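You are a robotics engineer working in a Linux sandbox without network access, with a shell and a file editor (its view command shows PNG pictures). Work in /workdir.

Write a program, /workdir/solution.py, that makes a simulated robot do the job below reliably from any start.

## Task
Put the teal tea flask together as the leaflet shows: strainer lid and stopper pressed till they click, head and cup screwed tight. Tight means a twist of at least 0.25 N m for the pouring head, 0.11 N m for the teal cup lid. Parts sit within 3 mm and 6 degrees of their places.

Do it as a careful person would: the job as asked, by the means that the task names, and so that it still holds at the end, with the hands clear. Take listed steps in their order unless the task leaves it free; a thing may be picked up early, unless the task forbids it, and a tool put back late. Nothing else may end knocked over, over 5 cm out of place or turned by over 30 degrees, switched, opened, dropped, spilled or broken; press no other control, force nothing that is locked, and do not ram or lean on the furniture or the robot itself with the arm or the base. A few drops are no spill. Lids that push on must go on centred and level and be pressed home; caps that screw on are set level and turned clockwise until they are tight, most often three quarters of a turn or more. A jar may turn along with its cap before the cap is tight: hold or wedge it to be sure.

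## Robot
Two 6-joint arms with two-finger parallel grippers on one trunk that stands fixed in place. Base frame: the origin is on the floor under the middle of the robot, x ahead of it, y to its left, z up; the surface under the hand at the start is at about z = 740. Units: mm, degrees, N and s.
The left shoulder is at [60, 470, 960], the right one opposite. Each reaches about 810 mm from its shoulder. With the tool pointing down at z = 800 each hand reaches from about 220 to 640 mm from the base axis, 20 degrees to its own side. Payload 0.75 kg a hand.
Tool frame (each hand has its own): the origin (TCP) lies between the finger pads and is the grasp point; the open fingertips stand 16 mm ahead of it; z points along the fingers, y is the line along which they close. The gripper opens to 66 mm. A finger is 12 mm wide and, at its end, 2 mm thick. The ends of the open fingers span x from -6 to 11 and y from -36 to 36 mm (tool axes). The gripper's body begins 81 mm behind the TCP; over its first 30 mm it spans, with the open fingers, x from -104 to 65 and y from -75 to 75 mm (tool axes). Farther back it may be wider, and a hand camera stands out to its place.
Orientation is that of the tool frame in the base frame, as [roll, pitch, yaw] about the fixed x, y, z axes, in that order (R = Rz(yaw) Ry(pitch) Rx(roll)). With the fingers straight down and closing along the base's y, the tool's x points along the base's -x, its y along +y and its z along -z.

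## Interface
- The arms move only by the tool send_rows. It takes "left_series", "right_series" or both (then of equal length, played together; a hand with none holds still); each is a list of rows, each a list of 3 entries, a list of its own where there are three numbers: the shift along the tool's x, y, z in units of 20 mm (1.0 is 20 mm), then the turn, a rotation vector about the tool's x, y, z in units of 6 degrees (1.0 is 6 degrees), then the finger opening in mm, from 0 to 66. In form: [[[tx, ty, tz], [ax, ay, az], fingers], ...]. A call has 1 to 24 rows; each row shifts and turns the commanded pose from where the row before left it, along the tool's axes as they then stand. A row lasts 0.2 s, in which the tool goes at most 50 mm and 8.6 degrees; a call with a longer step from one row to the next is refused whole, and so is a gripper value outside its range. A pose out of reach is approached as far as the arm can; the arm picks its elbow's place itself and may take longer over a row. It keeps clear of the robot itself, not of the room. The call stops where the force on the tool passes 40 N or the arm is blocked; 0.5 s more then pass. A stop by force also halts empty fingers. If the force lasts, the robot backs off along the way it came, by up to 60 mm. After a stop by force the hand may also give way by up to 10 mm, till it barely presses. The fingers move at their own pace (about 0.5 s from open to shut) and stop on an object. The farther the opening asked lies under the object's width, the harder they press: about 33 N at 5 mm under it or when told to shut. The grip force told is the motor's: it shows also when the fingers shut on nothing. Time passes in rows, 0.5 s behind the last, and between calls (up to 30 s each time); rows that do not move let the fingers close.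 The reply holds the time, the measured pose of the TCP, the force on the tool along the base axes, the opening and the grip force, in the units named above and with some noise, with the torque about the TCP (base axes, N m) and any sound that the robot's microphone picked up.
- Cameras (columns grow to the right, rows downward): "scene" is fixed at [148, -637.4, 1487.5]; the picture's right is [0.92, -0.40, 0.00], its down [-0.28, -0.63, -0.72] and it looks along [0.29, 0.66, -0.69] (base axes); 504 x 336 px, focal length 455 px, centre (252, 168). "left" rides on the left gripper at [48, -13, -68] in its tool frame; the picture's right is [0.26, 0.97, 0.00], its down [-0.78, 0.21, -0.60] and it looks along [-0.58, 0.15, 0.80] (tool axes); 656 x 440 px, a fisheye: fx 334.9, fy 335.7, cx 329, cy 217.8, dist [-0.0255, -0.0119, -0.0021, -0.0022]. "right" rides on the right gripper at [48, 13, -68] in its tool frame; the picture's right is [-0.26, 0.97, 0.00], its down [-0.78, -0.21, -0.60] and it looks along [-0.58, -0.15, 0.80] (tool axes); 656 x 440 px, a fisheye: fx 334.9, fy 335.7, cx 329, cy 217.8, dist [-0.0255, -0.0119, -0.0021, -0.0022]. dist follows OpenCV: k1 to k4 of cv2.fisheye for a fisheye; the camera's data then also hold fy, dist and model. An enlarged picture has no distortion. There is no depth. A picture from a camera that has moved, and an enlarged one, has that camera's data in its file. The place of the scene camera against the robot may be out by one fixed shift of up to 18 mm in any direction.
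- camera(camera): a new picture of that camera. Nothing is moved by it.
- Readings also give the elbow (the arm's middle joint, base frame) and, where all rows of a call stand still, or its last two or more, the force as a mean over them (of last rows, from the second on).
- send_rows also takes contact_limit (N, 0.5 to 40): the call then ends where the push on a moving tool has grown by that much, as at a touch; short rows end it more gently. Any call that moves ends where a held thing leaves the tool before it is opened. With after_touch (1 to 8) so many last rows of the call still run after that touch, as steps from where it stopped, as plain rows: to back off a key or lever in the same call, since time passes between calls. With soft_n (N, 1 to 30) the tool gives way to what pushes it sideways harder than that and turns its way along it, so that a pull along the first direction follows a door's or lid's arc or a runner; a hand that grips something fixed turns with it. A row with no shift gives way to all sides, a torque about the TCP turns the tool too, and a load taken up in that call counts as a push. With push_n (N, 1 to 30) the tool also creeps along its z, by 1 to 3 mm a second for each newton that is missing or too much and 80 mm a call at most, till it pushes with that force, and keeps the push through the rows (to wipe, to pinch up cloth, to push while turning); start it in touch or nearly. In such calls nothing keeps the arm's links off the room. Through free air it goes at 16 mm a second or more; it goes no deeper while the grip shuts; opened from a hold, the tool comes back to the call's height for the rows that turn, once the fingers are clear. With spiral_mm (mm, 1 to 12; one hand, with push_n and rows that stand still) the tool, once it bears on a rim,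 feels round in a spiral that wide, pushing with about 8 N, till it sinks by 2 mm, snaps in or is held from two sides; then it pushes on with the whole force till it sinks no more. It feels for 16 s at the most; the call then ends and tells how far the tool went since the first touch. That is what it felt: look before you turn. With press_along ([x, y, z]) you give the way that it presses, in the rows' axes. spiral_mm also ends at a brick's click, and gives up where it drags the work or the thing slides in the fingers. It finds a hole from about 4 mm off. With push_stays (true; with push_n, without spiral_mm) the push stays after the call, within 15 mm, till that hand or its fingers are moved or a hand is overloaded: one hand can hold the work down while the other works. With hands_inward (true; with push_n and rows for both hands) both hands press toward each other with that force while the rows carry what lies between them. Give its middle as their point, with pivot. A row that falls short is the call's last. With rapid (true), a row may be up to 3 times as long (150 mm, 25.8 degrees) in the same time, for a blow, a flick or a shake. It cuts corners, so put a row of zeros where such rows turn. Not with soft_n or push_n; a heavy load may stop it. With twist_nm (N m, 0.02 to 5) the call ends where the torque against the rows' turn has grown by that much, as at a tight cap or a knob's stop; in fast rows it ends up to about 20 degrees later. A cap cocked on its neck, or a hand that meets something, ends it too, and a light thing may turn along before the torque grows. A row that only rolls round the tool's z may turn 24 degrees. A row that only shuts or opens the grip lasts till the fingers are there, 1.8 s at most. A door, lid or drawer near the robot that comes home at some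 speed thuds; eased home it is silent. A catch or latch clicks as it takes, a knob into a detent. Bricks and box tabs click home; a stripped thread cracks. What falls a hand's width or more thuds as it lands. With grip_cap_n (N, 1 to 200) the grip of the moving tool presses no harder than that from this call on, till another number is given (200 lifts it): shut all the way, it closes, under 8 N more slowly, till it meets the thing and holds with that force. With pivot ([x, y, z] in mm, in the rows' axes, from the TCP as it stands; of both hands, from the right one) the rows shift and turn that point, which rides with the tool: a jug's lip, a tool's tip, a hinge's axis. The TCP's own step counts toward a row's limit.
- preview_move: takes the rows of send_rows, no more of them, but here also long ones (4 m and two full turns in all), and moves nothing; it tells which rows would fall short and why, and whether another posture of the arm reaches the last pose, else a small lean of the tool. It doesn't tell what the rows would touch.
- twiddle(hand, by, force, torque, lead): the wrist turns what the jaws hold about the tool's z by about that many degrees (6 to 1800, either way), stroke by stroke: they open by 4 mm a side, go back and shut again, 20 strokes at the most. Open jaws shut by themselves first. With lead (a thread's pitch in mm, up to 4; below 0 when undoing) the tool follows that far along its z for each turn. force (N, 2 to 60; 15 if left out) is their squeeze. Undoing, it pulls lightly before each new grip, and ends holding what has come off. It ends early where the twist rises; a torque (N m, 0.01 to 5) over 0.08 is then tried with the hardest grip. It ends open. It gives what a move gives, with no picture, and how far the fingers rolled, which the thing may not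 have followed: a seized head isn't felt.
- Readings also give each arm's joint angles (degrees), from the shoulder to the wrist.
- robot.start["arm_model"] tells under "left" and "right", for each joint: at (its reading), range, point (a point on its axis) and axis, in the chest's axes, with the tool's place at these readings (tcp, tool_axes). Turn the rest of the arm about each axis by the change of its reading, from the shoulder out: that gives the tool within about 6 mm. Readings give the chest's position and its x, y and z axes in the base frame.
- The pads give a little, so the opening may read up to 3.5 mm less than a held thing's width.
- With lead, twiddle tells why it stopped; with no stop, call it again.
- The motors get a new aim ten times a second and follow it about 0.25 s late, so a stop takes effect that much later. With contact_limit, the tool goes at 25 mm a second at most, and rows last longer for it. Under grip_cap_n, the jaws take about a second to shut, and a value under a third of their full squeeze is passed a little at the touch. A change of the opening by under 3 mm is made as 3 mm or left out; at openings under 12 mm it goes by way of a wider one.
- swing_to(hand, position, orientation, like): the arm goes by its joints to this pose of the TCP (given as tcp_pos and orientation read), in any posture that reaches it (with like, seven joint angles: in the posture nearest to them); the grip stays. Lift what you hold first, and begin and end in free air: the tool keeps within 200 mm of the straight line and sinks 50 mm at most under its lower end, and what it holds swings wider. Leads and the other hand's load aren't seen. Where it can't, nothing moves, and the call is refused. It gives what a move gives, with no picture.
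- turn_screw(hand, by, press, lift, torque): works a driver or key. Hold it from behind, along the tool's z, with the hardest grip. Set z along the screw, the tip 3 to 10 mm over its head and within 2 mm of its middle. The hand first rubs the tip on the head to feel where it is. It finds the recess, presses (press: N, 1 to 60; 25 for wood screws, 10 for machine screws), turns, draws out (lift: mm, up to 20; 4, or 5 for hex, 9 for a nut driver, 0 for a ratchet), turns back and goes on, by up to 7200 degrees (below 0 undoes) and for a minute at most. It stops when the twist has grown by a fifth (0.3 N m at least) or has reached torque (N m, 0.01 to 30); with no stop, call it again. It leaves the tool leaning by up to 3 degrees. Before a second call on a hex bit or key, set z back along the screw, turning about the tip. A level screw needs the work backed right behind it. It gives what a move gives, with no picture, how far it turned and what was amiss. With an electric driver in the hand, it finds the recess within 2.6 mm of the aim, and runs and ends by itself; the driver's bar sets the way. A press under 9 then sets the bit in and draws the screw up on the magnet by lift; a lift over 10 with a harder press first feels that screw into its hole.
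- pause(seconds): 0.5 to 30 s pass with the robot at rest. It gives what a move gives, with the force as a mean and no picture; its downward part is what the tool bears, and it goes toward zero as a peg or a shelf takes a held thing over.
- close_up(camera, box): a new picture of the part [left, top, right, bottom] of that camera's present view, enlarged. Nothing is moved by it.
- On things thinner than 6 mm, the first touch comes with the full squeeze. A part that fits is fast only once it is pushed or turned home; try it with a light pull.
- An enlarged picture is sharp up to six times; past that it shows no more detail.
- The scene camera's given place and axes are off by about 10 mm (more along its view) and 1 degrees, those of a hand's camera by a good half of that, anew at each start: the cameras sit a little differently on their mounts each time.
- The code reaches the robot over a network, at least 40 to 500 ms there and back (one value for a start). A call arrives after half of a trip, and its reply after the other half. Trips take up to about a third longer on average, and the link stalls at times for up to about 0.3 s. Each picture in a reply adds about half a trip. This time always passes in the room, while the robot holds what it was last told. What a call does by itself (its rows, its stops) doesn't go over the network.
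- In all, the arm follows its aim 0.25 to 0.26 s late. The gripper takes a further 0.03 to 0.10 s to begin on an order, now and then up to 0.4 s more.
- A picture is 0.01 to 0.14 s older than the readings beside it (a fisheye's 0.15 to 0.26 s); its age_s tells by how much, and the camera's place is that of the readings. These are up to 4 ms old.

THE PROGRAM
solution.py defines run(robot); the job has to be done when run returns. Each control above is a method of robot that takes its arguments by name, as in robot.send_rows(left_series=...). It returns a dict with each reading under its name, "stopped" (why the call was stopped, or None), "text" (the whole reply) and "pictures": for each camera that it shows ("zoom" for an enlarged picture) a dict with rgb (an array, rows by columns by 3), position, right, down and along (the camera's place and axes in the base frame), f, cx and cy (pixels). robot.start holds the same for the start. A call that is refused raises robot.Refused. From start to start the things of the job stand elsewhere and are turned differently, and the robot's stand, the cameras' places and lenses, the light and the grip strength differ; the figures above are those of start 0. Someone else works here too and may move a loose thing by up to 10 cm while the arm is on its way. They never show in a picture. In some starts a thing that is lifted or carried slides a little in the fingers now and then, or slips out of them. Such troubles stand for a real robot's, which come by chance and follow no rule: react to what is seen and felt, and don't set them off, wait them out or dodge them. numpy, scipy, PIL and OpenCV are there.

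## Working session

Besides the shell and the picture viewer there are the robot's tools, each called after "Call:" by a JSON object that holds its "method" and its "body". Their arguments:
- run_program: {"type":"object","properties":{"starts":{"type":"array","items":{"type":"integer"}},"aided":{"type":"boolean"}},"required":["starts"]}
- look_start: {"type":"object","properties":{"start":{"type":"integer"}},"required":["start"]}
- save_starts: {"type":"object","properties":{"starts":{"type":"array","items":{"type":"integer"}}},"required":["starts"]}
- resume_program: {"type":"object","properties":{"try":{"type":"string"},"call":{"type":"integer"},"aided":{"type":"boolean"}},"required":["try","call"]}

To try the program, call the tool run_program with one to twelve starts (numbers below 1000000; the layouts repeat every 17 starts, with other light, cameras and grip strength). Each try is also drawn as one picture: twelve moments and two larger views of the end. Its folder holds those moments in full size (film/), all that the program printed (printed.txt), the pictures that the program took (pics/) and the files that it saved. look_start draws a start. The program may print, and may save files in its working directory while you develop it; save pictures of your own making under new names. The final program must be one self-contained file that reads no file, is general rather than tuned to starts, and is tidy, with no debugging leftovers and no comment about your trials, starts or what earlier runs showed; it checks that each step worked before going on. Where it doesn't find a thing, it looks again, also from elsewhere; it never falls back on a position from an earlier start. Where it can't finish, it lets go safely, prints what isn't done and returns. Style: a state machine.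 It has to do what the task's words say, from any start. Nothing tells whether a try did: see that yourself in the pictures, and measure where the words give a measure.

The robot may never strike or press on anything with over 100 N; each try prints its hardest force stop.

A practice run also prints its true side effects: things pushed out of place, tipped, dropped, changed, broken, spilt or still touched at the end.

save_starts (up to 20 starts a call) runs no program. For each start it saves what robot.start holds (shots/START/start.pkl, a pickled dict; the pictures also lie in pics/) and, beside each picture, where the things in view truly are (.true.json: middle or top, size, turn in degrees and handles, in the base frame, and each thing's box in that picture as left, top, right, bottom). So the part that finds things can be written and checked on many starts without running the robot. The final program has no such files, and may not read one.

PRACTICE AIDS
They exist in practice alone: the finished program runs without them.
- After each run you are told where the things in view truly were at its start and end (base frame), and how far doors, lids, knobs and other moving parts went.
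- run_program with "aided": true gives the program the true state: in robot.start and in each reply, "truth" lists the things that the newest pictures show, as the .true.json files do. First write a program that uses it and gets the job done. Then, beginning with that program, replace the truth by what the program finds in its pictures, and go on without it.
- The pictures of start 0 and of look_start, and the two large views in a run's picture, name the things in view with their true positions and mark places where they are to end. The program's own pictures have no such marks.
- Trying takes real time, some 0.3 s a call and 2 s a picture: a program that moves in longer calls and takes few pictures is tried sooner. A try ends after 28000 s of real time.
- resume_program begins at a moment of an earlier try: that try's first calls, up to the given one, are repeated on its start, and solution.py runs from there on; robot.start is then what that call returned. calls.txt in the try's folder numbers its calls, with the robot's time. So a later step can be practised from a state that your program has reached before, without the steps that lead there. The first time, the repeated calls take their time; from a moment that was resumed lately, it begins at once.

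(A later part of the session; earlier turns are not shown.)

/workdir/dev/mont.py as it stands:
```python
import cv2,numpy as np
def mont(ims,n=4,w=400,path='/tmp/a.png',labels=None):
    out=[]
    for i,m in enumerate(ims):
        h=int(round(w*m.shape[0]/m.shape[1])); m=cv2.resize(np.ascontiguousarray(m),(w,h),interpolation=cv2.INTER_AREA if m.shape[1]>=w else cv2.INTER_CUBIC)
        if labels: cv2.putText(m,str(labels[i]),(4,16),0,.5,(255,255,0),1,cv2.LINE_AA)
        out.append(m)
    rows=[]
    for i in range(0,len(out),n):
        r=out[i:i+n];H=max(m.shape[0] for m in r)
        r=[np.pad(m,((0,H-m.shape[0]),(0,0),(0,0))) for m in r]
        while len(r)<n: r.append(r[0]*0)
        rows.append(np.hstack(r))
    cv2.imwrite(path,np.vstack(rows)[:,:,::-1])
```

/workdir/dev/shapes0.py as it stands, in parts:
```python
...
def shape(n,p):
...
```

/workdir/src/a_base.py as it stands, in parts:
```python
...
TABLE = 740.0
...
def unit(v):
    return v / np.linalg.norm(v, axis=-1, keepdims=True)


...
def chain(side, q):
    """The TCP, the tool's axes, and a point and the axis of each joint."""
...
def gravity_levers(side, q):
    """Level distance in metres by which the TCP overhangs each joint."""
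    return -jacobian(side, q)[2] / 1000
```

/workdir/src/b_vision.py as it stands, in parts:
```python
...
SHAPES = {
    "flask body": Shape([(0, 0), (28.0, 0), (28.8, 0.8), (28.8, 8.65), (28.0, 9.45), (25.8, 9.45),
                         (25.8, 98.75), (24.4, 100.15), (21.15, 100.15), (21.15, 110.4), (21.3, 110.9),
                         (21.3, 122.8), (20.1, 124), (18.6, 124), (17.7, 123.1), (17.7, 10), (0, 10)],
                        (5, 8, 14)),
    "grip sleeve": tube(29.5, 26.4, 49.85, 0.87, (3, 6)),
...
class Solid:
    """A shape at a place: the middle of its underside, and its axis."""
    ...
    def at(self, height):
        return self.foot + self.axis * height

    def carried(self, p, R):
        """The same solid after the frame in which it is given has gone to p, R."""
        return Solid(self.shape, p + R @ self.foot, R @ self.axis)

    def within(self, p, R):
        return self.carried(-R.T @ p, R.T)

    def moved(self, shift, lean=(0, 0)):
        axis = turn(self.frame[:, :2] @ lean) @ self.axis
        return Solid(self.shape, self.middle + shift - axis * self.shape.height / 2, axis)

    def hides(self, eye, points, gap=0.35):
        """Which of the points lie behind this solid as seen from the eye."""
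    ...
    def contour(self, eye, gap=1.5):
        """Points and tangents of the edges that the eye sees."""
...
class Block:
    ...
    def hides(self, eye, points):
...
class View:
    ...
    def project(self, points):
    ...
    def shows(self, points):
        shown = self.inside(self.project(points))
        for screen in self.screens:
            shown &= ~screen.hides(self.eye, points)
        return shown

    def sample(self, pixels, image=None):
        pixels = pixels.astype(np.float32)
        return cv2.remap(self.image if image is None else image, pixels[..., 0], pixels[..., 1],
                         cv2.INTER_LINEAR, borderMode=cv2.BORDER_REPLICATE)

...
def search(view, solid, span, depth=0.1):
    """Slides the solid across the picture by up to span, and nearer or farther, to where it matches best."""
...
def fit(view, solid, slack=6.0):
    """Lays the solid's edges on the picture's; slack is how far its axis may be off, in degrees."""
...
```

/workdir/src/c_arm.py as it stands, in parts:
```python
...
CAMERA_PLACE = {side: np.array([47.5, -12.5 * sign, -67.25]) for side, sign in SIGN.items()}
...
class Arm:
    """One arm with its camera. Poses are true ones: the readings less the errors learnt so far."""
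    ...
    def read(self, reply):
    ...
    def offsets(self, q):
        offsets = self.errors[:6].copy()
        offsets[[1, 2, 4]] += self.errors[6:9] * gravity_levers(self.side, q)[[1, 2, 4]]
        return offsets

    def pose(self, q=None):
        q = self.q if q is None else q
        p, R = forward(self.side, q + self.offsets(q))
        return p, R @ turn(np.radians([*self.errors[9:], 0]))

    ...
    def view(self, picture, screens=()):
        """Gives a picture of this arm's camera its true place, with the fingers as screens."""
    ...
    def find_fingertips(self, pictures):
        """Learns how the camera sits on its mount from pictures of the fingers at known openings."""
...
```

Call:
{"method": "run_program", "body": {"starts": [0,1,3,8,13,14,15,10], "aided": true}}

```text
start 0: the program ran to its end; ended at 67 s after 46 calls; force stops 0; side effects: none; picture: runs/014_start0/film.png
truly, at the start (base frame, mm): teal flask body middle [337.0, 57.0, 802.0], turned -6.0 degrees; grip sleeve middle [463.0, 205.0, 765.0], turned 173.0 degrees; orange seal middle [350.0, 140.0, 754.0], turned -88.0 degrees; carry ring middle [347.0, 240.0, 755.0], turned 92.0 degrees; leaf basket middle [549.0, -13.0, 770.0], turned 101.0 degrees; strainer lid middle [515.0, 114.0, 750.0], turned -171.0 degrees; pouring head middle [443.0, -157.0, 764.0], turned 158.0 degrees; red stopper middle [493.0, -246.0, 749.0], turned -60.0 degrees; teal cup lid middle [417.0, -57.0, 765.0], turned 156.0 degrees; ring rest middle [348.0, 195.0, 746.0], turned -88.0 degrees
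truly, at the end (base frame, mm): teal flask body middle [337.0, 57.0, 802.0], turned -6.0 degrees; grip sleeve middle [463.0, 205.0, 765.0], turned 173.0 degrees; orange seal middle [350.0, 140.0, 754.0], turned -88.0 degrees; carry ring middle [347.0, 240.0, 755.0], turned 92.0 degrees; leaf basket middle [549.0, -13.0, 770.0], turned 101.0 degrees; strainer lid middle [515.0, 114.0, 750.0], turned -171.0 degrees; pouring head middle [443.0, -157.0, 764.0], turned 158.0 degrees; red stopper middle [493.0, -246.0, 749.0], turned -60.0 degrees; teal cup lid middle [417.0, -57.0, 765.0], turned 156.0 degrees; ring rest middle [348.0, 195.0, 746.0], turned -88.0 degrees
left 1.0 [ 5.54 -3.44 -6.18] [ 0.12 -0.19  0.29] [29.9, 66.0]
right 0.9957627118644068 [-8.64  0.97  5.14] [0.27 0.26 0.09] [29.9, 66.0]
left [-24.27  -6.16 101.42  -4.68  91.45 -34.  ]
left [-28.2   16.7   75.23  -0.1   87.98  51.7 ]
left [-52.08  19.54  67.13  -0.09  93.65 -42.  ]
left [-59.03  31.66  53.42  -0.11  90.14   1.  ]
left [-42.21  42.81  27.61   4.7  107.18 -60.4 ]
right [ 24.39  -6.17 101.28   4.49  91.53  34.1 ]
right [ 28.3   16.47  75.6   -0.2   87.82 -51.8 ]
right [52.11 19.61 67.01 -0.09 93.56 42.  ]
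right [59.09 31.75 53.29 -0.1  89.72 -1.1 ]
right [ 42.01  43.48  26.4   -4.5  107.92  60.6 ]

start 1: the program ran to its end; ended at 58 s after 46 calls; force stops 0; side effects: none; picture: runs/014_start1/film.png
truly, at the start (base frame, mm): teal flask body middle [510.0, 53.0, 802.0], turned -151.0 degrees; grip sleeve middle [674.0, 278.0, 765.0], turned -86.0 degrees; orange seal middle [397.0, 184.0, 754.0], turned -80.0 degrees; carry ring middle [379.0, 282.0, 755.0], turned 100.0 degrees; leaf basket middle [312.0, 57.0, 770.0], turned -158.0 degrees; strainer lid middle [512.0, 210.0, 750.0], turned 61.0 degrees; pouring head middle [373.0, -350.0, 764.0], turned 13.0 degrees; red stopper middle [595.0, 52.0, 749.0], turned -175.0 degrees; teal cup lid middle [440.0, -73.0, 765.0], turned -167.0 degrees; ring rest middle [387.0, 238.0, 746.0], turned -80.0 degrees
truly, at the end (base frame, mm): teal flask body middle [510.0, 53.0, 802.0], turned -151.0 degrees; grip sleeve middle [674.0, 278.0, 765.0], turned -86.0 degrees; orange seal middle [397.0, 184.0, 754.0], turned -80.0 degrees; carry ring middle [379.0, 282.0, 755.0], turned 100.0 degrees; leaf basket middle [312.0, 57.0, 770.0], turned -158.0 degrees; strainer lid middle [512.0, 210.0, 750.0], turned 61.0 degrees; pouring head middle [373.0, -350.0, 764.0], turned 13.0 degrees; red stopper middle [595.0, 52.0, 749.0], turned -175.0 degrees; teal cup lid middle [440.0, -73.0, 765.0], turned -167.0 degrees; ring rest middle [387.0, 238.0, 746.0], turned -80.0 degrees
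left 0.9958677685950413 [ 2.32 -3.82  6.76] [ 0.37  0.32 -0.34] [29.9, 66.1]
right 0.9411764705882353 [ 1.73 -3.01 -4.55] [-0.22 -0.82  0.16] [29.9, 66.1]
left [-24.45  -6.17 101.3   -4.53  91.54 -34.2 ]
left [-28.23  16.43  75.6   -0.01  87.73  51.9 ]
left [-52.08  19.37  67.42  -0.09  93.24 -42.1 ]
left [-59.02  31.58  53.54  -0.01  90.05   1.1 ]
left [-42.22  42.87  27.42   4.79 107.35 -60.5 ]
right [ 24.36  -6.23 101.43   4.48  91.43  34.2 ]
right [ 28.22  16.65  75.33   0.01  87.95 -51.9 ]
right [52.07 19.55 67.13 -0.01 93.65 41.8 ]
right [58.96 31.64 53.42 -0.01 89.76 -1.1 ]
right [ 42.08  42.76  27.89  -4.51 107.22  60.7 ]

start 3: the program ran to its end; ended at 55 s after 46 calls; force stops 0; side effects: none; picture: runs/014_start3/film.png
truly, at the start (base frame, mm): teal flask body middle [503.0, -98.0, 802.0], turned 137.0 degrees; grip sleeve middle [306.0, 143.0, 765.0], turned 79.0 degrees; orange seal middle [505.0, 257.0, 754.0], turned -72.0 degrees; carry ring middle [474.0, 352.0, 755.0], turned 108.0 degrees; leaf basket middle [378.0, -97.0, 770.0], turned 15.0 degrees; strainer lid middle [424.0, 143.0, 750.0], turned 48.0 degrees; pouring head middle [470.0, 34.0, 764.0], turned 165.0 degrees; red stopper middle [382.0, -12.0, 749.0], turned 107.0 degrees; teal cup lid middle [405.0, -174.0, 765.0], turned -23.0 degrees; ring rest middle [488.0, 310.0, 746.0], turned -72.0 degrees; leaflet middle [737.0, 8.0, 873.0], turned -86.0 degrees
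truly, at the end (base frame, mm): teal flask body middle [503.0, -98.0, 802.0], turned 137.0 degrees; grip sleeve middle [306.0, 143.0, 765.0], turned 79.0 degrees; orange seal middle [505.0, 257.0, 754.0], turned -72.0 degrees; carry ring middle [474.0, 352.0, 755.0], turned 108.0 degrees; leaf basket middle [378.0, -97.0, 770.0], turned 15.0 degrees; strainer lid middle [424.0, 143.0, 750.0], turned 48.0 degrees; pouring head middle [470.0, 34.0, 764.0], turned 165.0 degrees; red stopper middle [382.0, -12.0, 749.0], turned 107.0 degrees; teal cup lid middle [405.0, -174.0, 765.0], turned -23.0 degrees; ring rest middle [488.0, 310.0, 746.0], turned -72.0 degrees
left 1.0 [-5.21  1.99  6.39] [-0.18 -0.31 -0.06] [30.0, 65.9]
right 0.9923954372623575 [ 5.3   3.3  -5.15] [-0.19 -0.53 -0.11] [30.0, 65.9]
left [-24.51  -6.27 101.51  -4.6   91.46 -34.1 ]
left [-28.41  16.36  75.7    0.2   88.12  51.6 ]
left [-52.13  19.34  67.41   0.09  93.34 -41.9 ]
left [-59.    31.51  53.62   0.    89.87   0.9 ]
left [-42.15  43.14  27.01   4.68 107.67 -60.7 ]
right [ 24.56  -6.27 101.41   4.47  91.56  34.3 ]
right [ 28.31  16.37  75.73  -0.19  87.94 -51.8 ]
right [52.15 19.47 67.31  0.02 93.43 42.2 ]
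right [59.03 31.45 53.81  0.01 89.73 -1.  ]
right [ 42.18  42.31  28.61  -4.71 106.68  60.8 ]

start 8: the program ran to its end; ended at 58 s after 46 calls; force stops 0; side effects: none; picture: runs/014_start8/film.png
truly, at the start (base frame, mm): teal flask body middle [389.0, 59.0, 802.0], turned 66.0 degrees; grip sleeve middle [567.0, 7.0, 765.0], turned 174.0 degrees; orange seal middle [482.0, 155.0, 754.0], turned -62.0 degrees; carry ring middle [435.0, 243.0, 755.0], turned 118.0 degrees; leaf basket middle [542.0, -93.0, 770.0], turned 130.0 degrees; strainer lid middle [484.0, 10.0, 750.0], turned -62.0 degrees; pouring head middle [371.0, -206.0, 764.0], turned -165.0 degrees; red stopper middle [549.0, -381.0, 749.0], turned 58.0 degrees; teal cup lid middle [481.0, -185.0, 765.0], turned 129.0 degrees; ring rest middle [456.0, 203.0, 746.0], turned -62.0 degrees
truly, at the end (base frame, mm): teal flask body middle [389.0, 59.0, 802.0], turned 66.0 degrees; grip sleeve middle [567.0, 7.0, 765.0], turned 174.0 degrees; orange seal middle [482.0, 155.0, 754.0], turned -62.0 degrees; carry ring middle [435.0, 243.0, 755.0], turned 118.0 degrees; leaf basket middle [542.0, -93.0, 770.0], turned 130.0 degrees; strainer lid middle [484.0, 10.0, 750.0], turned -62.0 degrees; pouring head middle [371.0, -206.0, 764.0], turned -165.0 degrees; red stopper middle [549.0, -381.0, 749.0], turned 58.0 degrees; teal cup lid middle [481.0, -185.0, 765.0], turned 129.0 degrees; ring rest middle [456.0, 203.0, 746.0], turned -62.0 degrees
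left 0.9885496183206107 [ 2.61  1.25 -7.11] [ 0.18 -0.45  0.56] [29.9, 66.1]
right 0.9956896551724138 [-8.24 -0.14  6.52] [ 0.48 -0.23 -0.37] [29.9, 66.1]
left [-24.52  -6.23 101.27  -4.41  91.57 -34.3 ]
left [-28.33  16.47  75.52   0.19  88.04  51.8 ]
left [-52.14  19.43  67.24   0.18  93.47 -41.9 ]
left [-58.96  31.67  53.2   -0.08  90.02   1.2 ]
left [-42.07  42.68  27.41   4.61 106.92 -60.7 ]
right [ 24.49  -5.94 101.1    4.49  91.63  34.2 ]
right [ 28.24  16.64  75.32  -0.08  88.25 -51.8 ]
right [52.02 19.47 67.22  0.01 93.33 42.1 ]
right [58.94 31.35 53.95 -0.02 89.57 -1.1 ]
right [ 42.13  43.01  27.69  -4.69 107.05  60.7 ]

start 13: the program ran to its end; ended at 57 s after 46 calls; force stops 0; side effects: none; picture: runs/014_start13/film.png
truly, at the start (base frame, mm): teal flask body middle [494.0, -5.0, 802.0], turned -46.0 degrees; grip sleeve middle [495.0, 222.0, 765.0], turned 126.0 degrees; orange seal middle [378.0, 139.0, 754.0], turned -76.0 degrees; carry ring middle [354.0, 236.0, 755.0], turned 104.0 degrees; leaf basket middle [523.0, -261.0, 770.0], turned -136.0 degrees; strainer lid middle [441.0, -178.0, 750.0], turned 115.0 degrees; pouring head middle [267.0, 18.0, 764.0], turned -13.0 degrees; red stopper middle [552.0, -118.0, 749.0], turned 0.0 degrees; teal cup lid middle [258.0, -245.0, 765.0], turned -11.0 degrees; ring rest middle [365.0, 192.0, 746.0], turned -76.0 degrees
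truly, at the end (base frame, mm): teal flask body middle [494.0, -5.0, 802.0], turned -46.0 degrees; grip sleeve middle [495.0, 222.0, 765.0], turned 126.0 degrees; orange seal middle [378.0, 139.0, 754.0], turned -76.0 degrees; carry ring middle [354.0, 236.0, 755.0], turned 104.0 degrees; leaf basket middle [523.0, -261.0, 770.0], turned -136.0 degrees; strainer lid middle [441.0, -178.0, 750.0], turned 115.0 degrees; pouring head middle [267.0, 18.0, 764.0], turned -13.0 degrees; red stopper middle [552.0, -118.0, 749.0], turned 0.0 degrees; teal cup lid middle [258.0, -245.0, 765.0], turned -11.0 degrees; ring rest middle [365.0, 192.0, 746.0], turned -76.0 degrees
left 0.9497716894977168 [-13.38  -9.66   7.2 ] [ 0.22 -0.08  0.03] [30.0, 66.0]
right 1.0 [ 3.9   0.12 -4.04] [ 0.12 -0.37 -0.27] [30.0, 66.0]
left [-24.52  -6.25 101.3   -4.41  91.53 -34.2 ]
left [-28.36  16.36  75.64   0.22  87.96  51.9 ]
left [-52.08  19.47  67.19   0.01  93.51 -42.1 ]
left [-59.01  31.67  53.42  -0.2   90.04   1.1 ]
left [-42.08  42.35  28.52   4.61 106.57 -60.5 ]
right [ 24.4   -6.09 101.28   4.5   91.55  34.4 ]
right [ 28.22  16.34  75.72   0.01  87.95 -51.5 ]
right [52.   19.16 67.73 -0.   92.95 41.9 ]
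right [58.91 31.51 53.7   0.1  89.85 -1.1 ]
right [ 42.09  42.63  27.92  -4.4  106.98  60.7 ]

start 14: the program ran to its end; ended at 56 s after 46 calls; force stops 0; side effects: none; picture: runs/014_start14/film.png
truly, at the start (base frame, mm): teal flask body middle [415.0, -114.0, 802.0], turned -82.0 degrees; grip sleeve middle [280.0, 136.0, 765.0], turned 11.0 degrees; orange seal middle [478.0, -19.0, 754.0], turned -123.0 degrees; carry ring middle [532.0, 65.0, 755.0], turned 57.0 degrees; leaf basket middle [601.0, 224.0, 770.0], turned -25.0 degrees; strainer lid middle [626.0, 143.0, 750.0], turned -44.0 degrees; pouring head middle [508.0, -262.0, 764.0], turned 66.0 degrees; red stopper middle [603.0, -242.0, 749.0], turned -119.0 degrees; teal cup lid middle [584.0, -162.0, 765.0], turned 148.0 degrees
truly, at the end (base frame, mm): teal flask body middle [415.0, -114.0, 802.0], turned -82.0 degrees; grip sleeve middle [280.0, 136.0, 765.0], turned 11.0 degrees; orange seal middle [478.0, -19.0, 754.0], turned -123.0 degrees; carry ring middle [532.0, 65.0, 755.0], turned 57.0 degrees; leaf basket middle [601.0, 224.0, 770.0], turned -25.0 degrees; strainer lid middle [626.0, 143.0, 750.0], turned -44.0 degrees; pouring head middle [508.0, -262.0, 764.0], turned 66.0 degrees; red stopper middle [603.0, -242.0, 749.0], turned -119.0 degrees; teal cup lid middle [584.0, -162.0, 765.0], turned 148.0 degrees
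left 1.0 [-5.32 -5.45  3.38] [-0.02  0.15  0.03] [30.0, 66.1]
right 1.0 [ 4.03 -1.12 -3.55] [-0.16 -0.13  0.02] [30.0, 66.1]
left [-24.41  -6.16 101.37  -4.61  91.42 -34.3 ]
left [-28.21  16.48  75.58  -0.01  88.05  52.  ]
left [-52.02  19.45  67.27  -0.01  93.48 -42.2 ]
left [-58.99  31.48  53.71  -0.1   89.82   0.9 ]
left [-42.09  43.03  27.19   4.6  107.44 -60.7 ]
right [ 24.48  -6.19 101.48   4.49  91.45  34.4 ]
right [ 28.28  16.47  75.56  -0.01  87.96 -51.8 ]
right [52.15 19.23 67.71 -0.12 93.05 42.1 ]
right [59.05 31.62 53.54 -0.12 89.98 -1.1 ]
right [ 42.11  42.92  27.52  -4.7  107.29  60.6 ]

start 15: the program ran to its end; ended at 52 s after 46 calls; force stops 0; side effects: none; picture: runs/014_start15/film.png
truly, at the start (base frame, mm): teal flask body middle [586.0, 243.0, 802.0], turned -124.0 degrees; grip sleeve middle [528.0, 370.0, 765.0], turned -32.0 degrees; orange seal middle [426.0, 259.0, 754.0], turned -83.0 degrees; carry ring middle [414.0, 358.0, 755.0], turned 97.0 degrees; leaf basket middle [423.0, 49.0, 770.0], turned -106.0 degrees; strainer lid middle [510.0, -110.0, 750.0], turned 51.0 degrees; pouring head middle [562.0, 48.0, 764.0], turned -49.0 degrees; red stopper middle [395.0, -28.0, 749.0], turned 38.0 degrees; teal cup lid middle [384.0, -192.0, 765.0], turned 48.0 degrees; ring rest middle [420.0, 314.0, 746.0], turned -83.0 degrees; leaflet middle [755.0, -48.0, 873.0], turned -101.0 degrees
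truly, at the end (base frame, mm): teal flask body middle [586.0, 243.0, 802.0], turned -124.0 degrees; grip sleeve middle [528.0, 370.0, 765.0], turned -32.0 degrees; orange seal middle [426.0, 259.0, 754.0], turned -83.0 degrees; carry ring middle [414.0, 358.0, 755.0], turned 97.0 degrees; leaf basket middle [423.0, 49.0, 770.0], turned -106.0 degrees; strainer lid middle [510.0, -110.0, 750.0], turned 51.0 degrees; pouring head middle [562.0, 48.0, 764.0], turned -49.0 degrees; red stopper middle [395.0, -28.0, 749.0], turned 38.0 degrees; teal cup lid middle [384.0, -192.0, 765.0], turned 48.0 degrees; ring rest middle [420.0, 314.0, 746.0], turned -83.0 degrees
left 0.9795918367346939 [-3.46 -3.16  4.31] [ 0.3  -0.65 -0.16] [30.1, 65.9]
right 1.0 [-2.39 -2.61 10.08] [0.06 0.43 0.05] [30.1, 65.9]
left [-24.5   -6.06 101.29  -4.5   91.53 -34.3 ]
left [-28.24  16.68  75.32  -0.02  88.23  51.8 ]
left [-52.08  19.45  67.34   0.01  93.47 -41.9 ]
left [-59.08  31.34  54.14   0.01  89.47   1.  ]
left [-42.09  43.26  26.89   4.7  107.61 -60.6 ]
right [ 24.62  -6.13 101.29   4.61  91.62  34.4 ]
right [ 28.45  16.48  75.7   -0.38  87.91 -51.6 ]
right [52.02 19.17 67.82  0.11 92.93 42.  ]
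right [59.11 31.65 53.49 -0.1  90.12 -0.9 ]
right [ 42.04  42.97  27.49  -4.49 107.21  60.5 ]

start 10: the program ran to its end; ended at 45 s after 46 calls; force stops 0; side effects: none; picture: runs/014_start10/film.png
truly, at the start (base frame, mm): teal flask body middle [420.0, -101.0, 802.0], turned -138.0 degrees; grip sleeve middle [569.0, -24.0, 765.0], turned 42.0 degrees; orange seal middle [466.0, 267.0, 754.0], turned -80.0 degrees; carry ring middle [449.0, 365.0, 755.0], turned 100.0 degrees; leaf basket middle [584.0, 378.0, 770.0], turned -170.0 degrees; strainer lid middle [307.0, 215.0, 750.0], turned -9.0 degrees; pouring head middle [389.0, 4.0, 764.0], turned -106.0 degrees; red stopper middle [446.0, 167.0, 749.0], turned 178.0 degrees; teal cup lid middle [583.0, -298.0, 765.0], turned -103.0 degrees; ring rest middle [457.0, 321.0, 746.0], turned -80.0 degrees
truly, at the end (base frame, mm): teal flask body middle [420.0, -101.0, 802.0], turned -138.0 degrees; grip sleeve middle [569.0, -24.0, 765.0], turned 42.0 degrees; orange seal middle [466.0, 267.0, 754.0], turned -80.0 degrees; carry ring middle [449.0, 365.0, 755.0], turned 100.0 degrees; leaf basket middle [584.0, 378.0, 770.0], turned -170.0 degrees; strainer lid middle [307.0, 215.0, 750.0], turned -9.0 degrees; pouring head middle [389.0, 4.0, 764.0], turned -106.0 degrees; red stopper middle [446.0, 167.0, 749.0], turned 178.0 degrees; teal cup lid middle [583.0, -298.0, 765.0], turned -103.0 degrees; ring rest middle [457.0, 321.0, 746.0], turned -80.0 degrees
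left 0.9765625 [ 4.02  5.73 -8.3 ] [ 0.37  0.21 -0.43] [30.0, 66.0]
right 0.9959016393442623 [-2.67 -3.88  0.01] [ 0.28 -0.97 -0.16] [30.0, 66.0]
left [-24.42  -6.18 101.35  -4.61  91.48 -34.  ]
left [-28.27  16.3   75.79   0.12  87.74  51.8 ]
left [-52.1   19.32  67.49  -0.    93.14 -42.1 ]
left [-58.99  31.75  53.29  -0.1   90.02   0.8 ]
left [-42.13  42.97  27.42   4.59 107.35 -60.4 ]
right [ 24.46  -6.02 101.32   4.57  91.53  34.4 ]
right [ 28.3   16.61  75.5   -0.2   88.15 -52.  ]
right [52.16 19.5  67.25 -0.12 93.49 42.  ]
right [58.9  31.62 53.51  0.2  90.05 -1.1 ]
right [ 42.08  42.37  28.69  -4.51 106.51  60.6 ]
```

```bash
cd /workdir
python3 - <<'E'
import pickle,sys
sys.path.insert(0,'dev')
from mont import mont
ims=[];L=[]
for n in (1,13):
    l=pickle.load(open(f'runs/014_start{n}/log.pkl','rb'))
    for i,v in enumerate(l['views']): ims.append(v['pic']['rgb']);L.append(f'{n} {v["side"]} {i}')
mont(ims,5,400,'/tmp/a.png',L)
E
```

```text
(no output)
```

View /tmp/a.png

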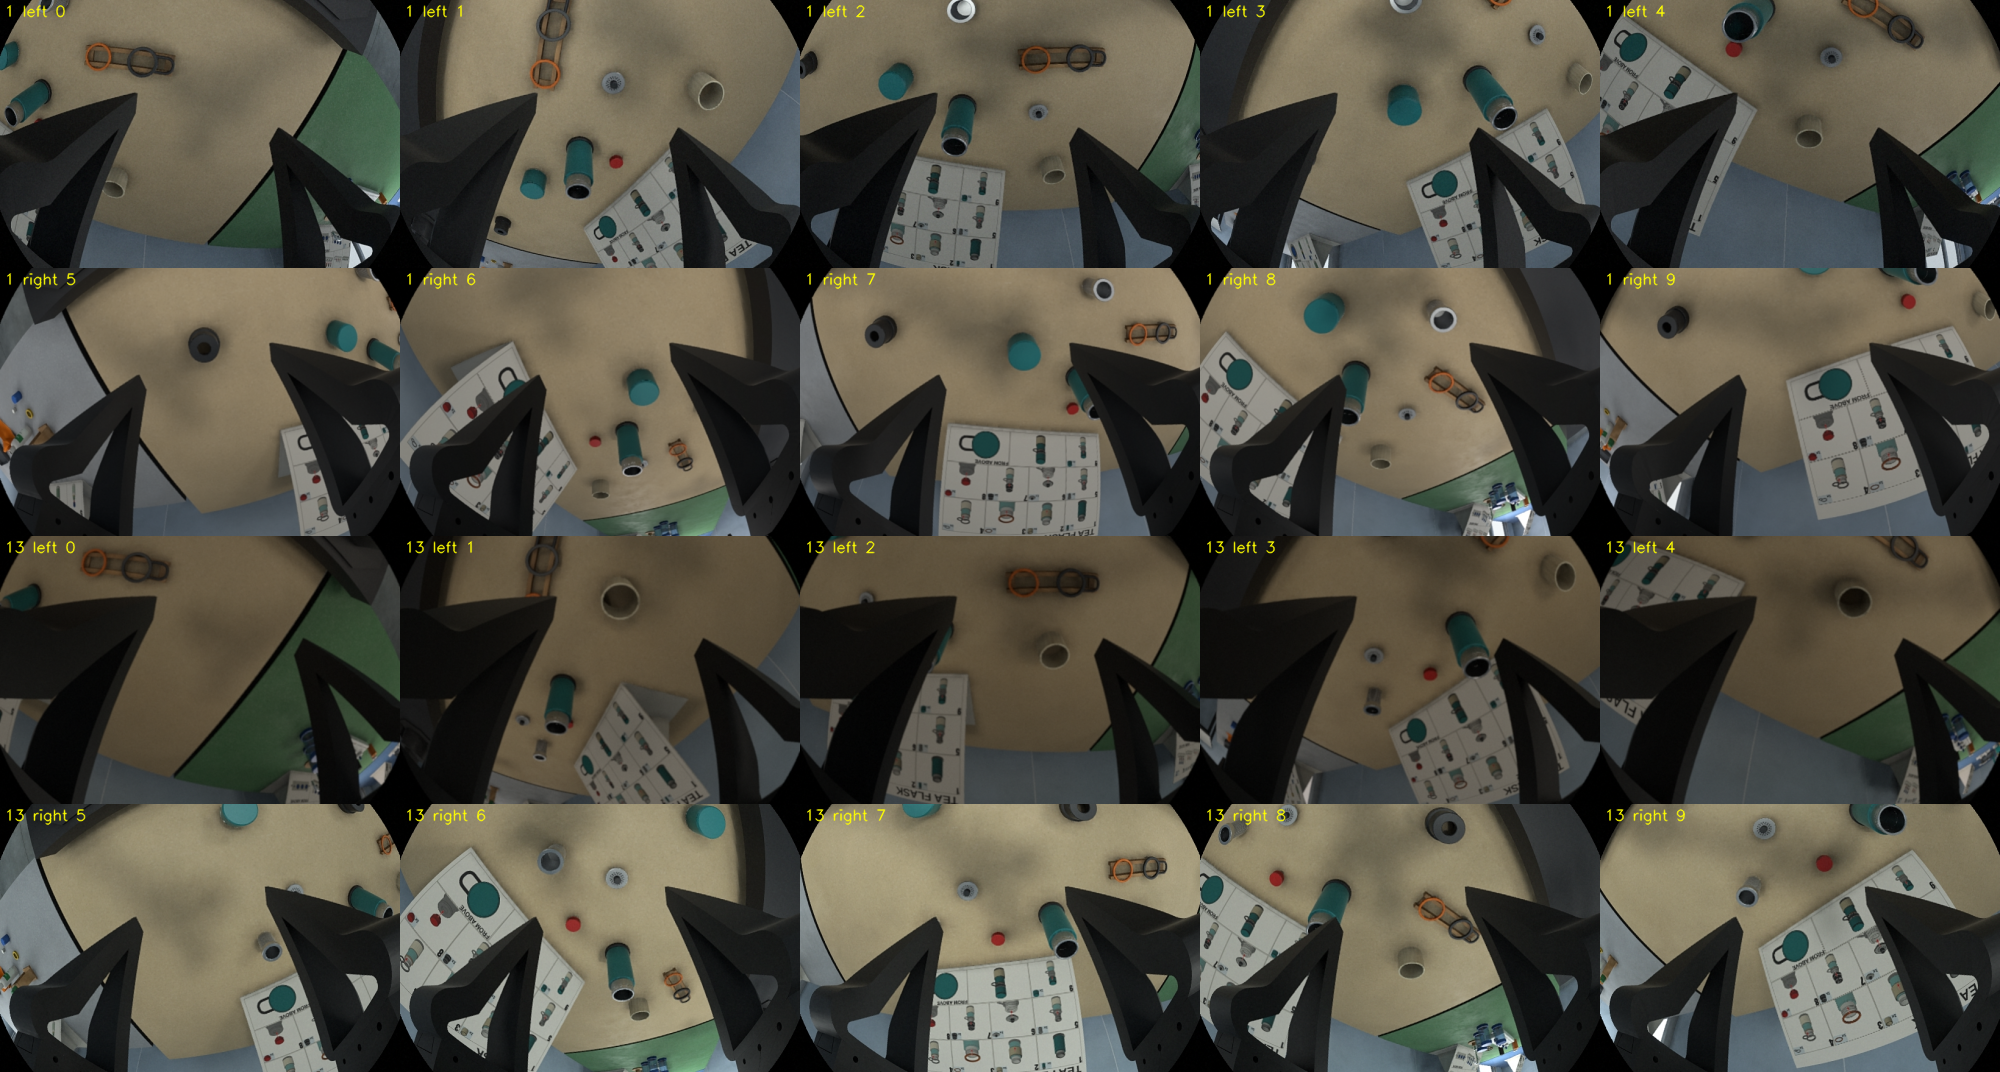

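```bash
cd /workdir && cat > src/d_bench.py <<'E'


# ------------------------------------------------------- what stands where

REST_TOP = TABLE + 12
ERROR_SIZES = np.array([1.2, 0.8, 0.8, 3.0, 1.5, 4.0, 0.8, 0.8, 1.5, 0.6, 0.6])


class Mark:
    """A part that stands upright and untouched on a level of known height."""

    def __init__(self, name, foot, level):
        self.name, self.solid = name, Solid(SHAPES[name], [foot[0], foot[1], level])


class Calibration:
    """Finds the errors of both arms' readings, and the marks' places, from all sightings together."""

    def __init__(self, arms):
        self.arms, self.sightings = list(arms), []

    def add(self, arm, mark, solid, close):
        self.sightings.append((arm, arm.q.copy(), mark, solid.within(*arm.pose()), close))

    def terms(self, arm, q, mark, seen, close):
        """A sighting's miss in units of its doubt, and how the arm's errors and the mark's place change it."""
        p, R = arm.pose(q)
        solid = seen.carried(p, R)
        _, _, points, axes = chain(arm.side, q + arm.offsets(q))
        sagging = [1, 2, 4]
        points = np.vstack([points, points[sagging], p, p])
        axes = np.radians(np.vstack([axes, axes[sagging] * gravity_levers(arm.side, q)[sagging, None], R.T[:2]]))
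        ray = solid.middle - p - R @ CAMERA_PLACE[arm.side]
        along, far = np.outer(unit(ray), unit(ray)), np.linalg.norm(ray)
        weight = (np.eye(3) - along) / (0.4 + 0.0015 * far) + along / (0.4 + far * (0.004 if close else 0.025))
        upright = np.eye(3)[:2] / np.radians((0.3 + 20 / solid.shape.height) * (1 if close else 6))
        miss = np.r_[weight @ (solid.middle - mark.solid.middle), upright @ solid.axis]
        rates = np.vstack([weight @ np.cross(axes, solid.middle - points).T, upright @ np.cross(axes, solid.axis).T])
        return miss, rates, np.vstack([-weight[:, :2], np.zeros((2, 2))])

    def solve(self, tolerances=(3, 3)):
        marks = list(dict.fromkeys(sighting[2] for sighting in self.sightings))
        prior = np.r_[np.tile(ERROR_SIZES ** -2.0, 2), np.full(2 * len(marks), 1e-6)]
        for tolerance in tolerances:
            normal = np.diag(prior)
            pull = prior * np.concatenate([*(arm.errors for arm in self.arms), np.zeros(2 * len(marks))])
            for sighting in self.sightings:
                miss, by_errors, by_place = self.terms(*sighting)
                rates = np.zeros((5, len(prior)))
                first, spot = 11 * self.arms.index(sighting[0]), 22 + 2 * marks.index(sighting[2])
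                rates[:, first:first + 11], rates[:, spot:spot + 2] = by_errors, by_place
                trust = 1 / (1 + miss @ miss / tolerance ** 2)
                normal += trust * rates.T @ rates
                pull += trust * rates.T @ miss
            step = -np.linalg.solve(normal, pull)
            for arm, change in zip(self.arms, step[:22].reshape(2, 11)):
                arm.errors += change
            for mark, shift in zip(marks, step[22:].reshape(-1, 2)):
                mark.solid = mark.solid.moved(np.r_[shift, 0])
E
cat > dev/off.py <<'E'
import sys,pickle,glob,types,time
import numpy as np
np.set_printoptions(linewidth=200,suppress=True,precision=2)
def lib(upto='y'):
    m=types.ModuleType('lib'); sys.modules['lib']=m
    src=''.join(open(f).read() for f in sorted(glob.glob('/workdir/src/[a-y]_*.py')) if f.split('/')[-1][0]<=upto)
    open('/tmp/lib.py','w').write(src); exec(compile(src,'/tmp/lib.py','exec'),m.__dict__); return m
TN={'teal flask body':'flask body','teal cup lid':'cup lid'}
def truth_feet(things):
    out={}
    for t in things:
        n=TN.get(t['name'],t['name']); c=np.array(t['centre'],float); c[2]=t['foot_top_z'][0] if 'foot_top_z' in t else c[2]-t['size'][2]/2
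        if n=='carry ring': c[:2]-=14.5*np.array([np.cos(np.radians(t['yaw'])),np.sin(np.radians(t['yaw']))])
        out[n]=c
    return out
def fake_arms(L,n):
    r=types.SimpleNamespace(start=pickle.load(open(f'/workdir/shots/{n%17}/start.pkl','rb')))
    return {s:L.Arm(r,s) for s in L.SIGN}
def draw(view,solids,im=None,scale=1,col=(255,255,0)):
    import cv2
    if im is None: im=cv2.resize(view.picture['rgb'],None,fx=scale,fy=scale,interpolation=cv2.INTER_CUBIC)
    for s in solids:
        pts,_=s.contour(view.eye,2.5); pts=pts[view.shows(pts)] if len(pts) else pts
        if len(pts):
            for u in (view.project(pts)+.5)*scale-.5: cv2.circle(im,(int(round(u[0])),int(round(u[1]))),0 if scale==1 else 1,col,-1)
    return im
E
cat > /tmp/t1.py <<'E'
sys_path=__import__('sys').path.insert(0,'/workdir/dev')
from off import *
from mont import mont
L=lib()
out={}
for n in (0,1,3,8,10,13,14,15):
    l=pickle.load(open(f'/workdir/runs/014_start{n}/log.pkl','rb')); arms=fake_arms(L,n); T=truth_feet(l['truth'].values())
    for s,a in arms.items(): a.find_fingertips(l['tips'][s])
    marks={k:L.Mark(k,T[k],T[k][2]) for k in L.SHAPES}
    t0=time.time()
    for span in (45,12,6):
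        cal=L.Calibration(arms.values()); ims=[]; sc=[]
        for v in l['views']:
            a=arms[v['side']]; a.q=v['q']; a.width=v['width']; view=a.view(v['pic']); found=[]
            for k,m in marks.items():
                s=m.solid
                pts,_=s.contour(view.eye)
                if view.shows(pts).mean()<.8 or np.linalg.norm(s.middle-view.eye)>520: continue
                view.edge_maps_=None
                f=L.fit(view,L.search(view,s,span,0.06 if span>20 else .02),1.5)
                if f.score>.55: cal.add(a,m,f,False); found.append(f); sc.append(f.score)
            ims.append(draw(view,found))
        cal.solve((30,10,5,3,3))
    res=np.array([np.linalg.norm(cal.terms(*s)[0]) for s in cal.sightings])
    print(n,len(res),'res',np.percentile(res,[50,90,100]),'t',time.time()-t0)
    for a in arms.values(): print('  ',a.errors)
    print('  ',np.array([marks[k].solid.foot[:2]-T[k][:2] for k in marks]).T)
    out[n]=dict(errors={s:a.errors for s,a in arms.items()},mount={s:a.mount for s,a in arms.items()},feet={k:m.solid.foot for k,m in marks.items()})
    if n==13: mont(ims,4,500,'/tmp/a.png')
pickle.dump(out,open('/workdir/dev/cal14.pkl','wb'))
E
python3 /tmp/t1.py
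```

```text
0 45 res [ 0.82  1.94 15.66] t 6.499831914901733
   [-1.94  0.24  0.13  3.82 -1.75  1.89 -0.13  0.09 -0.    0.12  0.31]
   [-1.58 -0.33  0.34  2.43  1.3   1.15 -0.34  0.18  0.26 -0.02  0.31]
   [[-0.94  0.13  0.08  0.22 -1.21 -0.6  -3.22 -4.36 -2.18]
 [-1.6  -3.37 -3.32 -2.84 -4.09 -4.31 -4.43 -4.66 -3.36]]
1 40 res [ 0.65  1.86 16.29] t 6.262193918228149
   [-1.14  0.06  0.02  4.04 -0.33 -0.22 -0.01  0.12  0.05 -0.08  0.34]
   [-0.04 -0.35  0.3  -0.02 -0.48 -2.33 -0.27  0.17  0.07  0.01  0.1 ]
   [[ 3.21  2.97  2.16  1.89  1.41  3.43  1.87  3.47  3.41]
 [ 0.83  2.26  1.76  0.92  1.17  1.19 -1.29  1.26 -0.2 ]]
3 44 res [0.7  1.73 2.69] t 7.032068729400635
   [-0.91 -0.09  0.1   2.31 -0.97  2.66 -0.12 -0.03 -0.28  0.04  0.36]
   [-1.88 -0.29  0.07  4.29  0.97  1.75  0.09  0.11  0.08 -0.22  0.17]
   [[ 0.09  2.33  2.17  1.92  0.65  2.19  1.31  0.78 -1.16]
 [-0.38  2.91  0.42 -0.79  0.76  0.04 -0.66  0.99 -0.39]]
8 45 res [0.78 1.58 3.92] t 5.891348600387573
   [-0.6   0.21 -0.9  -0.49 -3.31  0.    0.27 -0.38 -0.2   0.1   0.24]
   [-1.14  0.02  0.13 -0.04 -0.25 -0.79 -0.41  0.05 -0.1  -0.    0.17]
   [[ 11.85  13.23  15.55  16.19  11.06  12.68   7.4    5.22   8.1 ]
 [ -5.79  -9.47  -7.03  -6.77  -8.83  -7.69  -6.06 -10.21  -8.16]]
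10 44 res [0.61 1.06 1.42] t 5.726031064987183
   [-0.65  0.01 -0.11  2.93  0.33  3.21  0.24  0.04 -0.13  0.05  0.38]
   [ 0.6   0.05 -0.01 -0.9  -0.69 -2.69 -0.12 -0.05 -0.17 -0.11  0.05]
   [[ 0.95  0.72 -0.75 -2.31 -1.33 -1.07 -0.33 -0.54  2.22]
 [ 2.11  2.64  3.24  1.98  3.89  2.18  2.37  2.15  2.61]]
13 35 res [0.65 1.65 2.12] t 4.448002099990845
   [-0.8  -0.06  0.03  1.3  -1.45 -4.51 -0.36 -0.08 -0.39 -0.02  0.37]
   [-1.09 -0.19  0.06  1.07  0.93 -5.02 -0.32  0.02 -0.02 -0.15  0.28]
   [[ 5.64  8.59  6.61  7.42  2.05  2.94  4.24  4.84  1.66]
 [-4.43 -2.94 -2.61 -2.65 -5.28 -3.86 -1.16 -5.77 -2.73]]
14 46 res [0.96 1.64 7.16] t 6.145550727844238
   [ 1.95 -0.43 -0.22 -4.3   0.67 -1.95  0.46  0.21  0.38  0.13  0.44]
   [-0.65 -0.07 -0.28  2.5  -0.42  1.41  0.07 -0.02  0.2  -0.13  0.25]
   [[3.52 1.23 3.31 2.56 2.55 2.27 4.03 4.71 5.12]
 [2.37 0.62 3.16 2.37 4.57 3.78 2.88 3.3  3.16]]
15 44 res [0.81 1.69 2.38] t 5.919193744659424
   [ 0.69 -0.38  0.09 -2.49 -0.41  0.63 -0.08 -0.03 -0.37  0.19  0.27]
   [-0.95 -0.14 -0.03  1.89  0.42  1.24 -0.01  0.09  0.2  -0.15  0.5 ]
   [[ 4.09  3.8   3.44  3.29  2.61  2.7   2.43  2.49  1.3 ]
 [-1.94 -2.48 -1.36 -3.03 -1.71 -1.95 -2.62 -2.14 -1.28]]
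```

View /tmp/a.png

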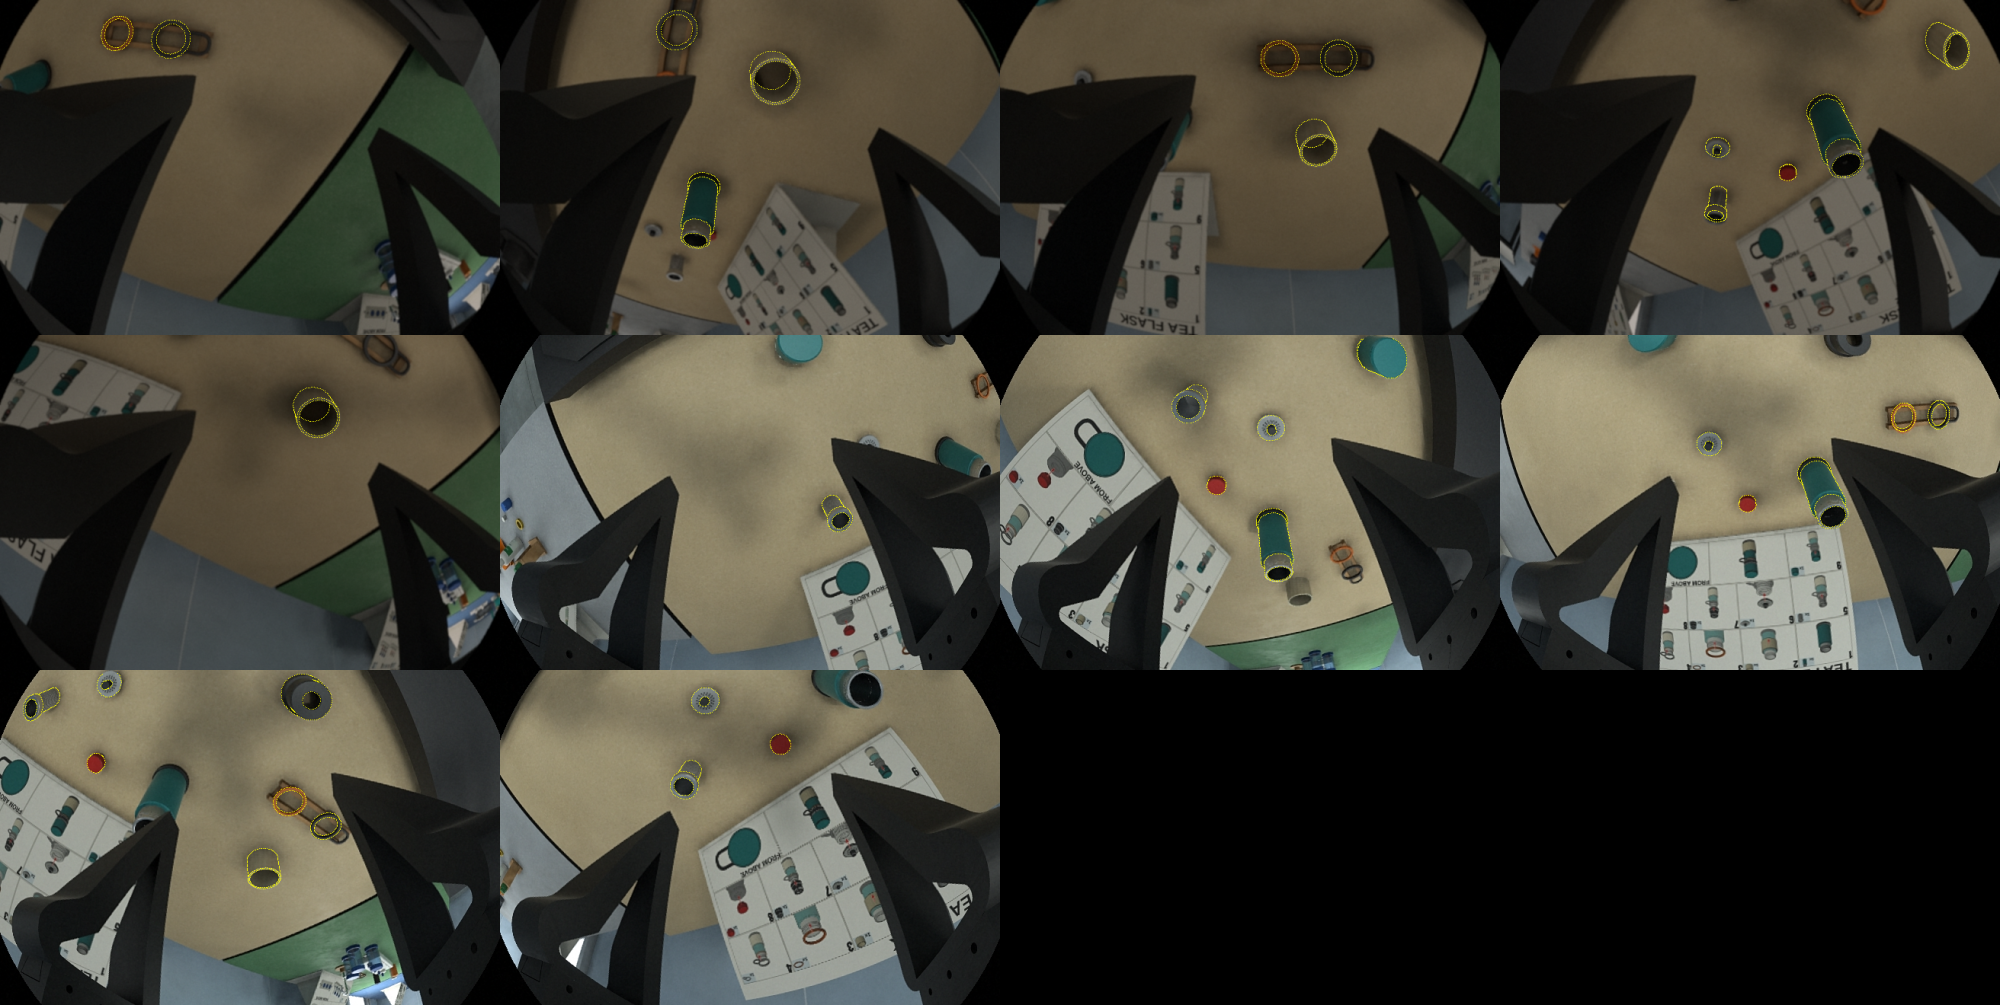

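```bash
cd /workdir && cat > /tmp/t2.py <<'E'
sys_path=__import__('sys').path.insert(0,'/workdir/dev')
from off import *
L=lib(); C=pickle.load(open('/workdir/dev/cal14.pkl','rb'))
P={"flask body":(25.8,60),"grip sleeve":(28,49.85),"orange seal":(23.9,4.1),"carry ring":(24.7,5.8),"leaf basket":(17.5,59.9),"strainer lid":(14,9.2),"pouring head":(17.5,48.4),"red stopper":(8,18.3),"cup lid":(16,50.85)}
D={k:[] for k in P}
ring=np.array([[np.cos(a),np.sin(a),0] for a in np.radians(np.arange(0,360,15))])
grid=np.array([[x,y,740.] for x in range(230,600,20) for y in range(-420,421,20)])
for n,c in C.items():
    l=pickle.load(open(f'/workdir/runs/014_start{n}/log.pkl','rb')); arms=fake_arms(L,n)
    for s,a in arms.items(): a.errors=c['errors'][s]; a.mount=c['mount'][s]
    for v in l['views']:
        a=arms[v['side']]; a.q=v['q']; a.width=v['width']; view=a.view(v['pic'])
        def col(pts): return np.log(np.median(view.sample(view.project(pts)[None],view.picture['rgb'])[0].astype(float),0)+4)
        t=col(grid[view.shows(grid)])
        S={k:L.Solid(L.SHAPES[k],c['feet'][k]) for k in P}
        for k,s in S.items():
            pts=s.at(P[k][1])+ring*P[k][0]
            if view.shows(pts).mean()<.9 or np.linalg.norm(s.middle-view.eye)>520: continue
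            if any(o.hides(view.eye,pts).mean()>.2 for kk,o in S.items() if kk!=k): continue
            pts=pts[~s.hides(view.eye,pts)]
            if len(pts)<4: continue
            r=col(pts)-t; D[k].append([r[0]-r[1],r[2]-r[1],r[1]])
for k,d in D.items():
    d=np.array(d); print(k,len(d),'med',np.median(d,0),'sd',d.std(0),'min',d.min(0),'max',d.max(0))
E
python3 /tmp/t2.py
```

```text
flask body 42 med [-0.7   0.17 -0.57] sd [0.16 0.03 0.09] min [-0.93  0.1  -0.77] max [-0.3   0.21 -0.33]
grip sleeve 26 med [-0.05  0.06  0.1 ] sd [0.01 0.01 0.09] min [-0.07  0.03 -0.07] max [-0.03  0.1   0.3 ]
orange seal 34 med [ 0.44 -0.39 -0.37] sd [0.03 0.07 0.1 ] min [ 0.37 -0.5  -0.62] max [ 0.49 -0.19 -0.24]
carry ring 32 med [-0.1   0.22 -0.78] sd [0.02 0.02 0.17] min [-0.15  0.18 -1.1 ] max [-0.07  0.26 -0.44]
leaf basket 38 med [-0.15  0.24 -0.21] sd [0.02 0.02 0.23] min [-0.18  0.19 -0.34] max [-0.08  0.3   0.48]
strainer lid 43 med [-0.13  0.23 -0.1 ] sd [0.01 0.01 0.09] min [-0.15  0.2  -0.31] max [-0.11  0.27  0.11]
pouring head 41 med [-0.15  0.26 -0.94] sd [0.02 0.02 0.18] min [-0.18  0.2  -1.3 ] max [-0.11  0.3  -0.51]
red stopper 42 med [ 1.03  0.19 -1.1 ] sd [0.12 0.02 0.16] min [ 0.83  0.15 -1.4 ] max [ 1.26  0.24 -0.8 ]
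cup lid 43 med [-1.    0.24 -0.25] sd [0.15 0.01 0.1 ] min [-1.29  0.2  -0.47] max [-0.64  0.27 -0.06]
```

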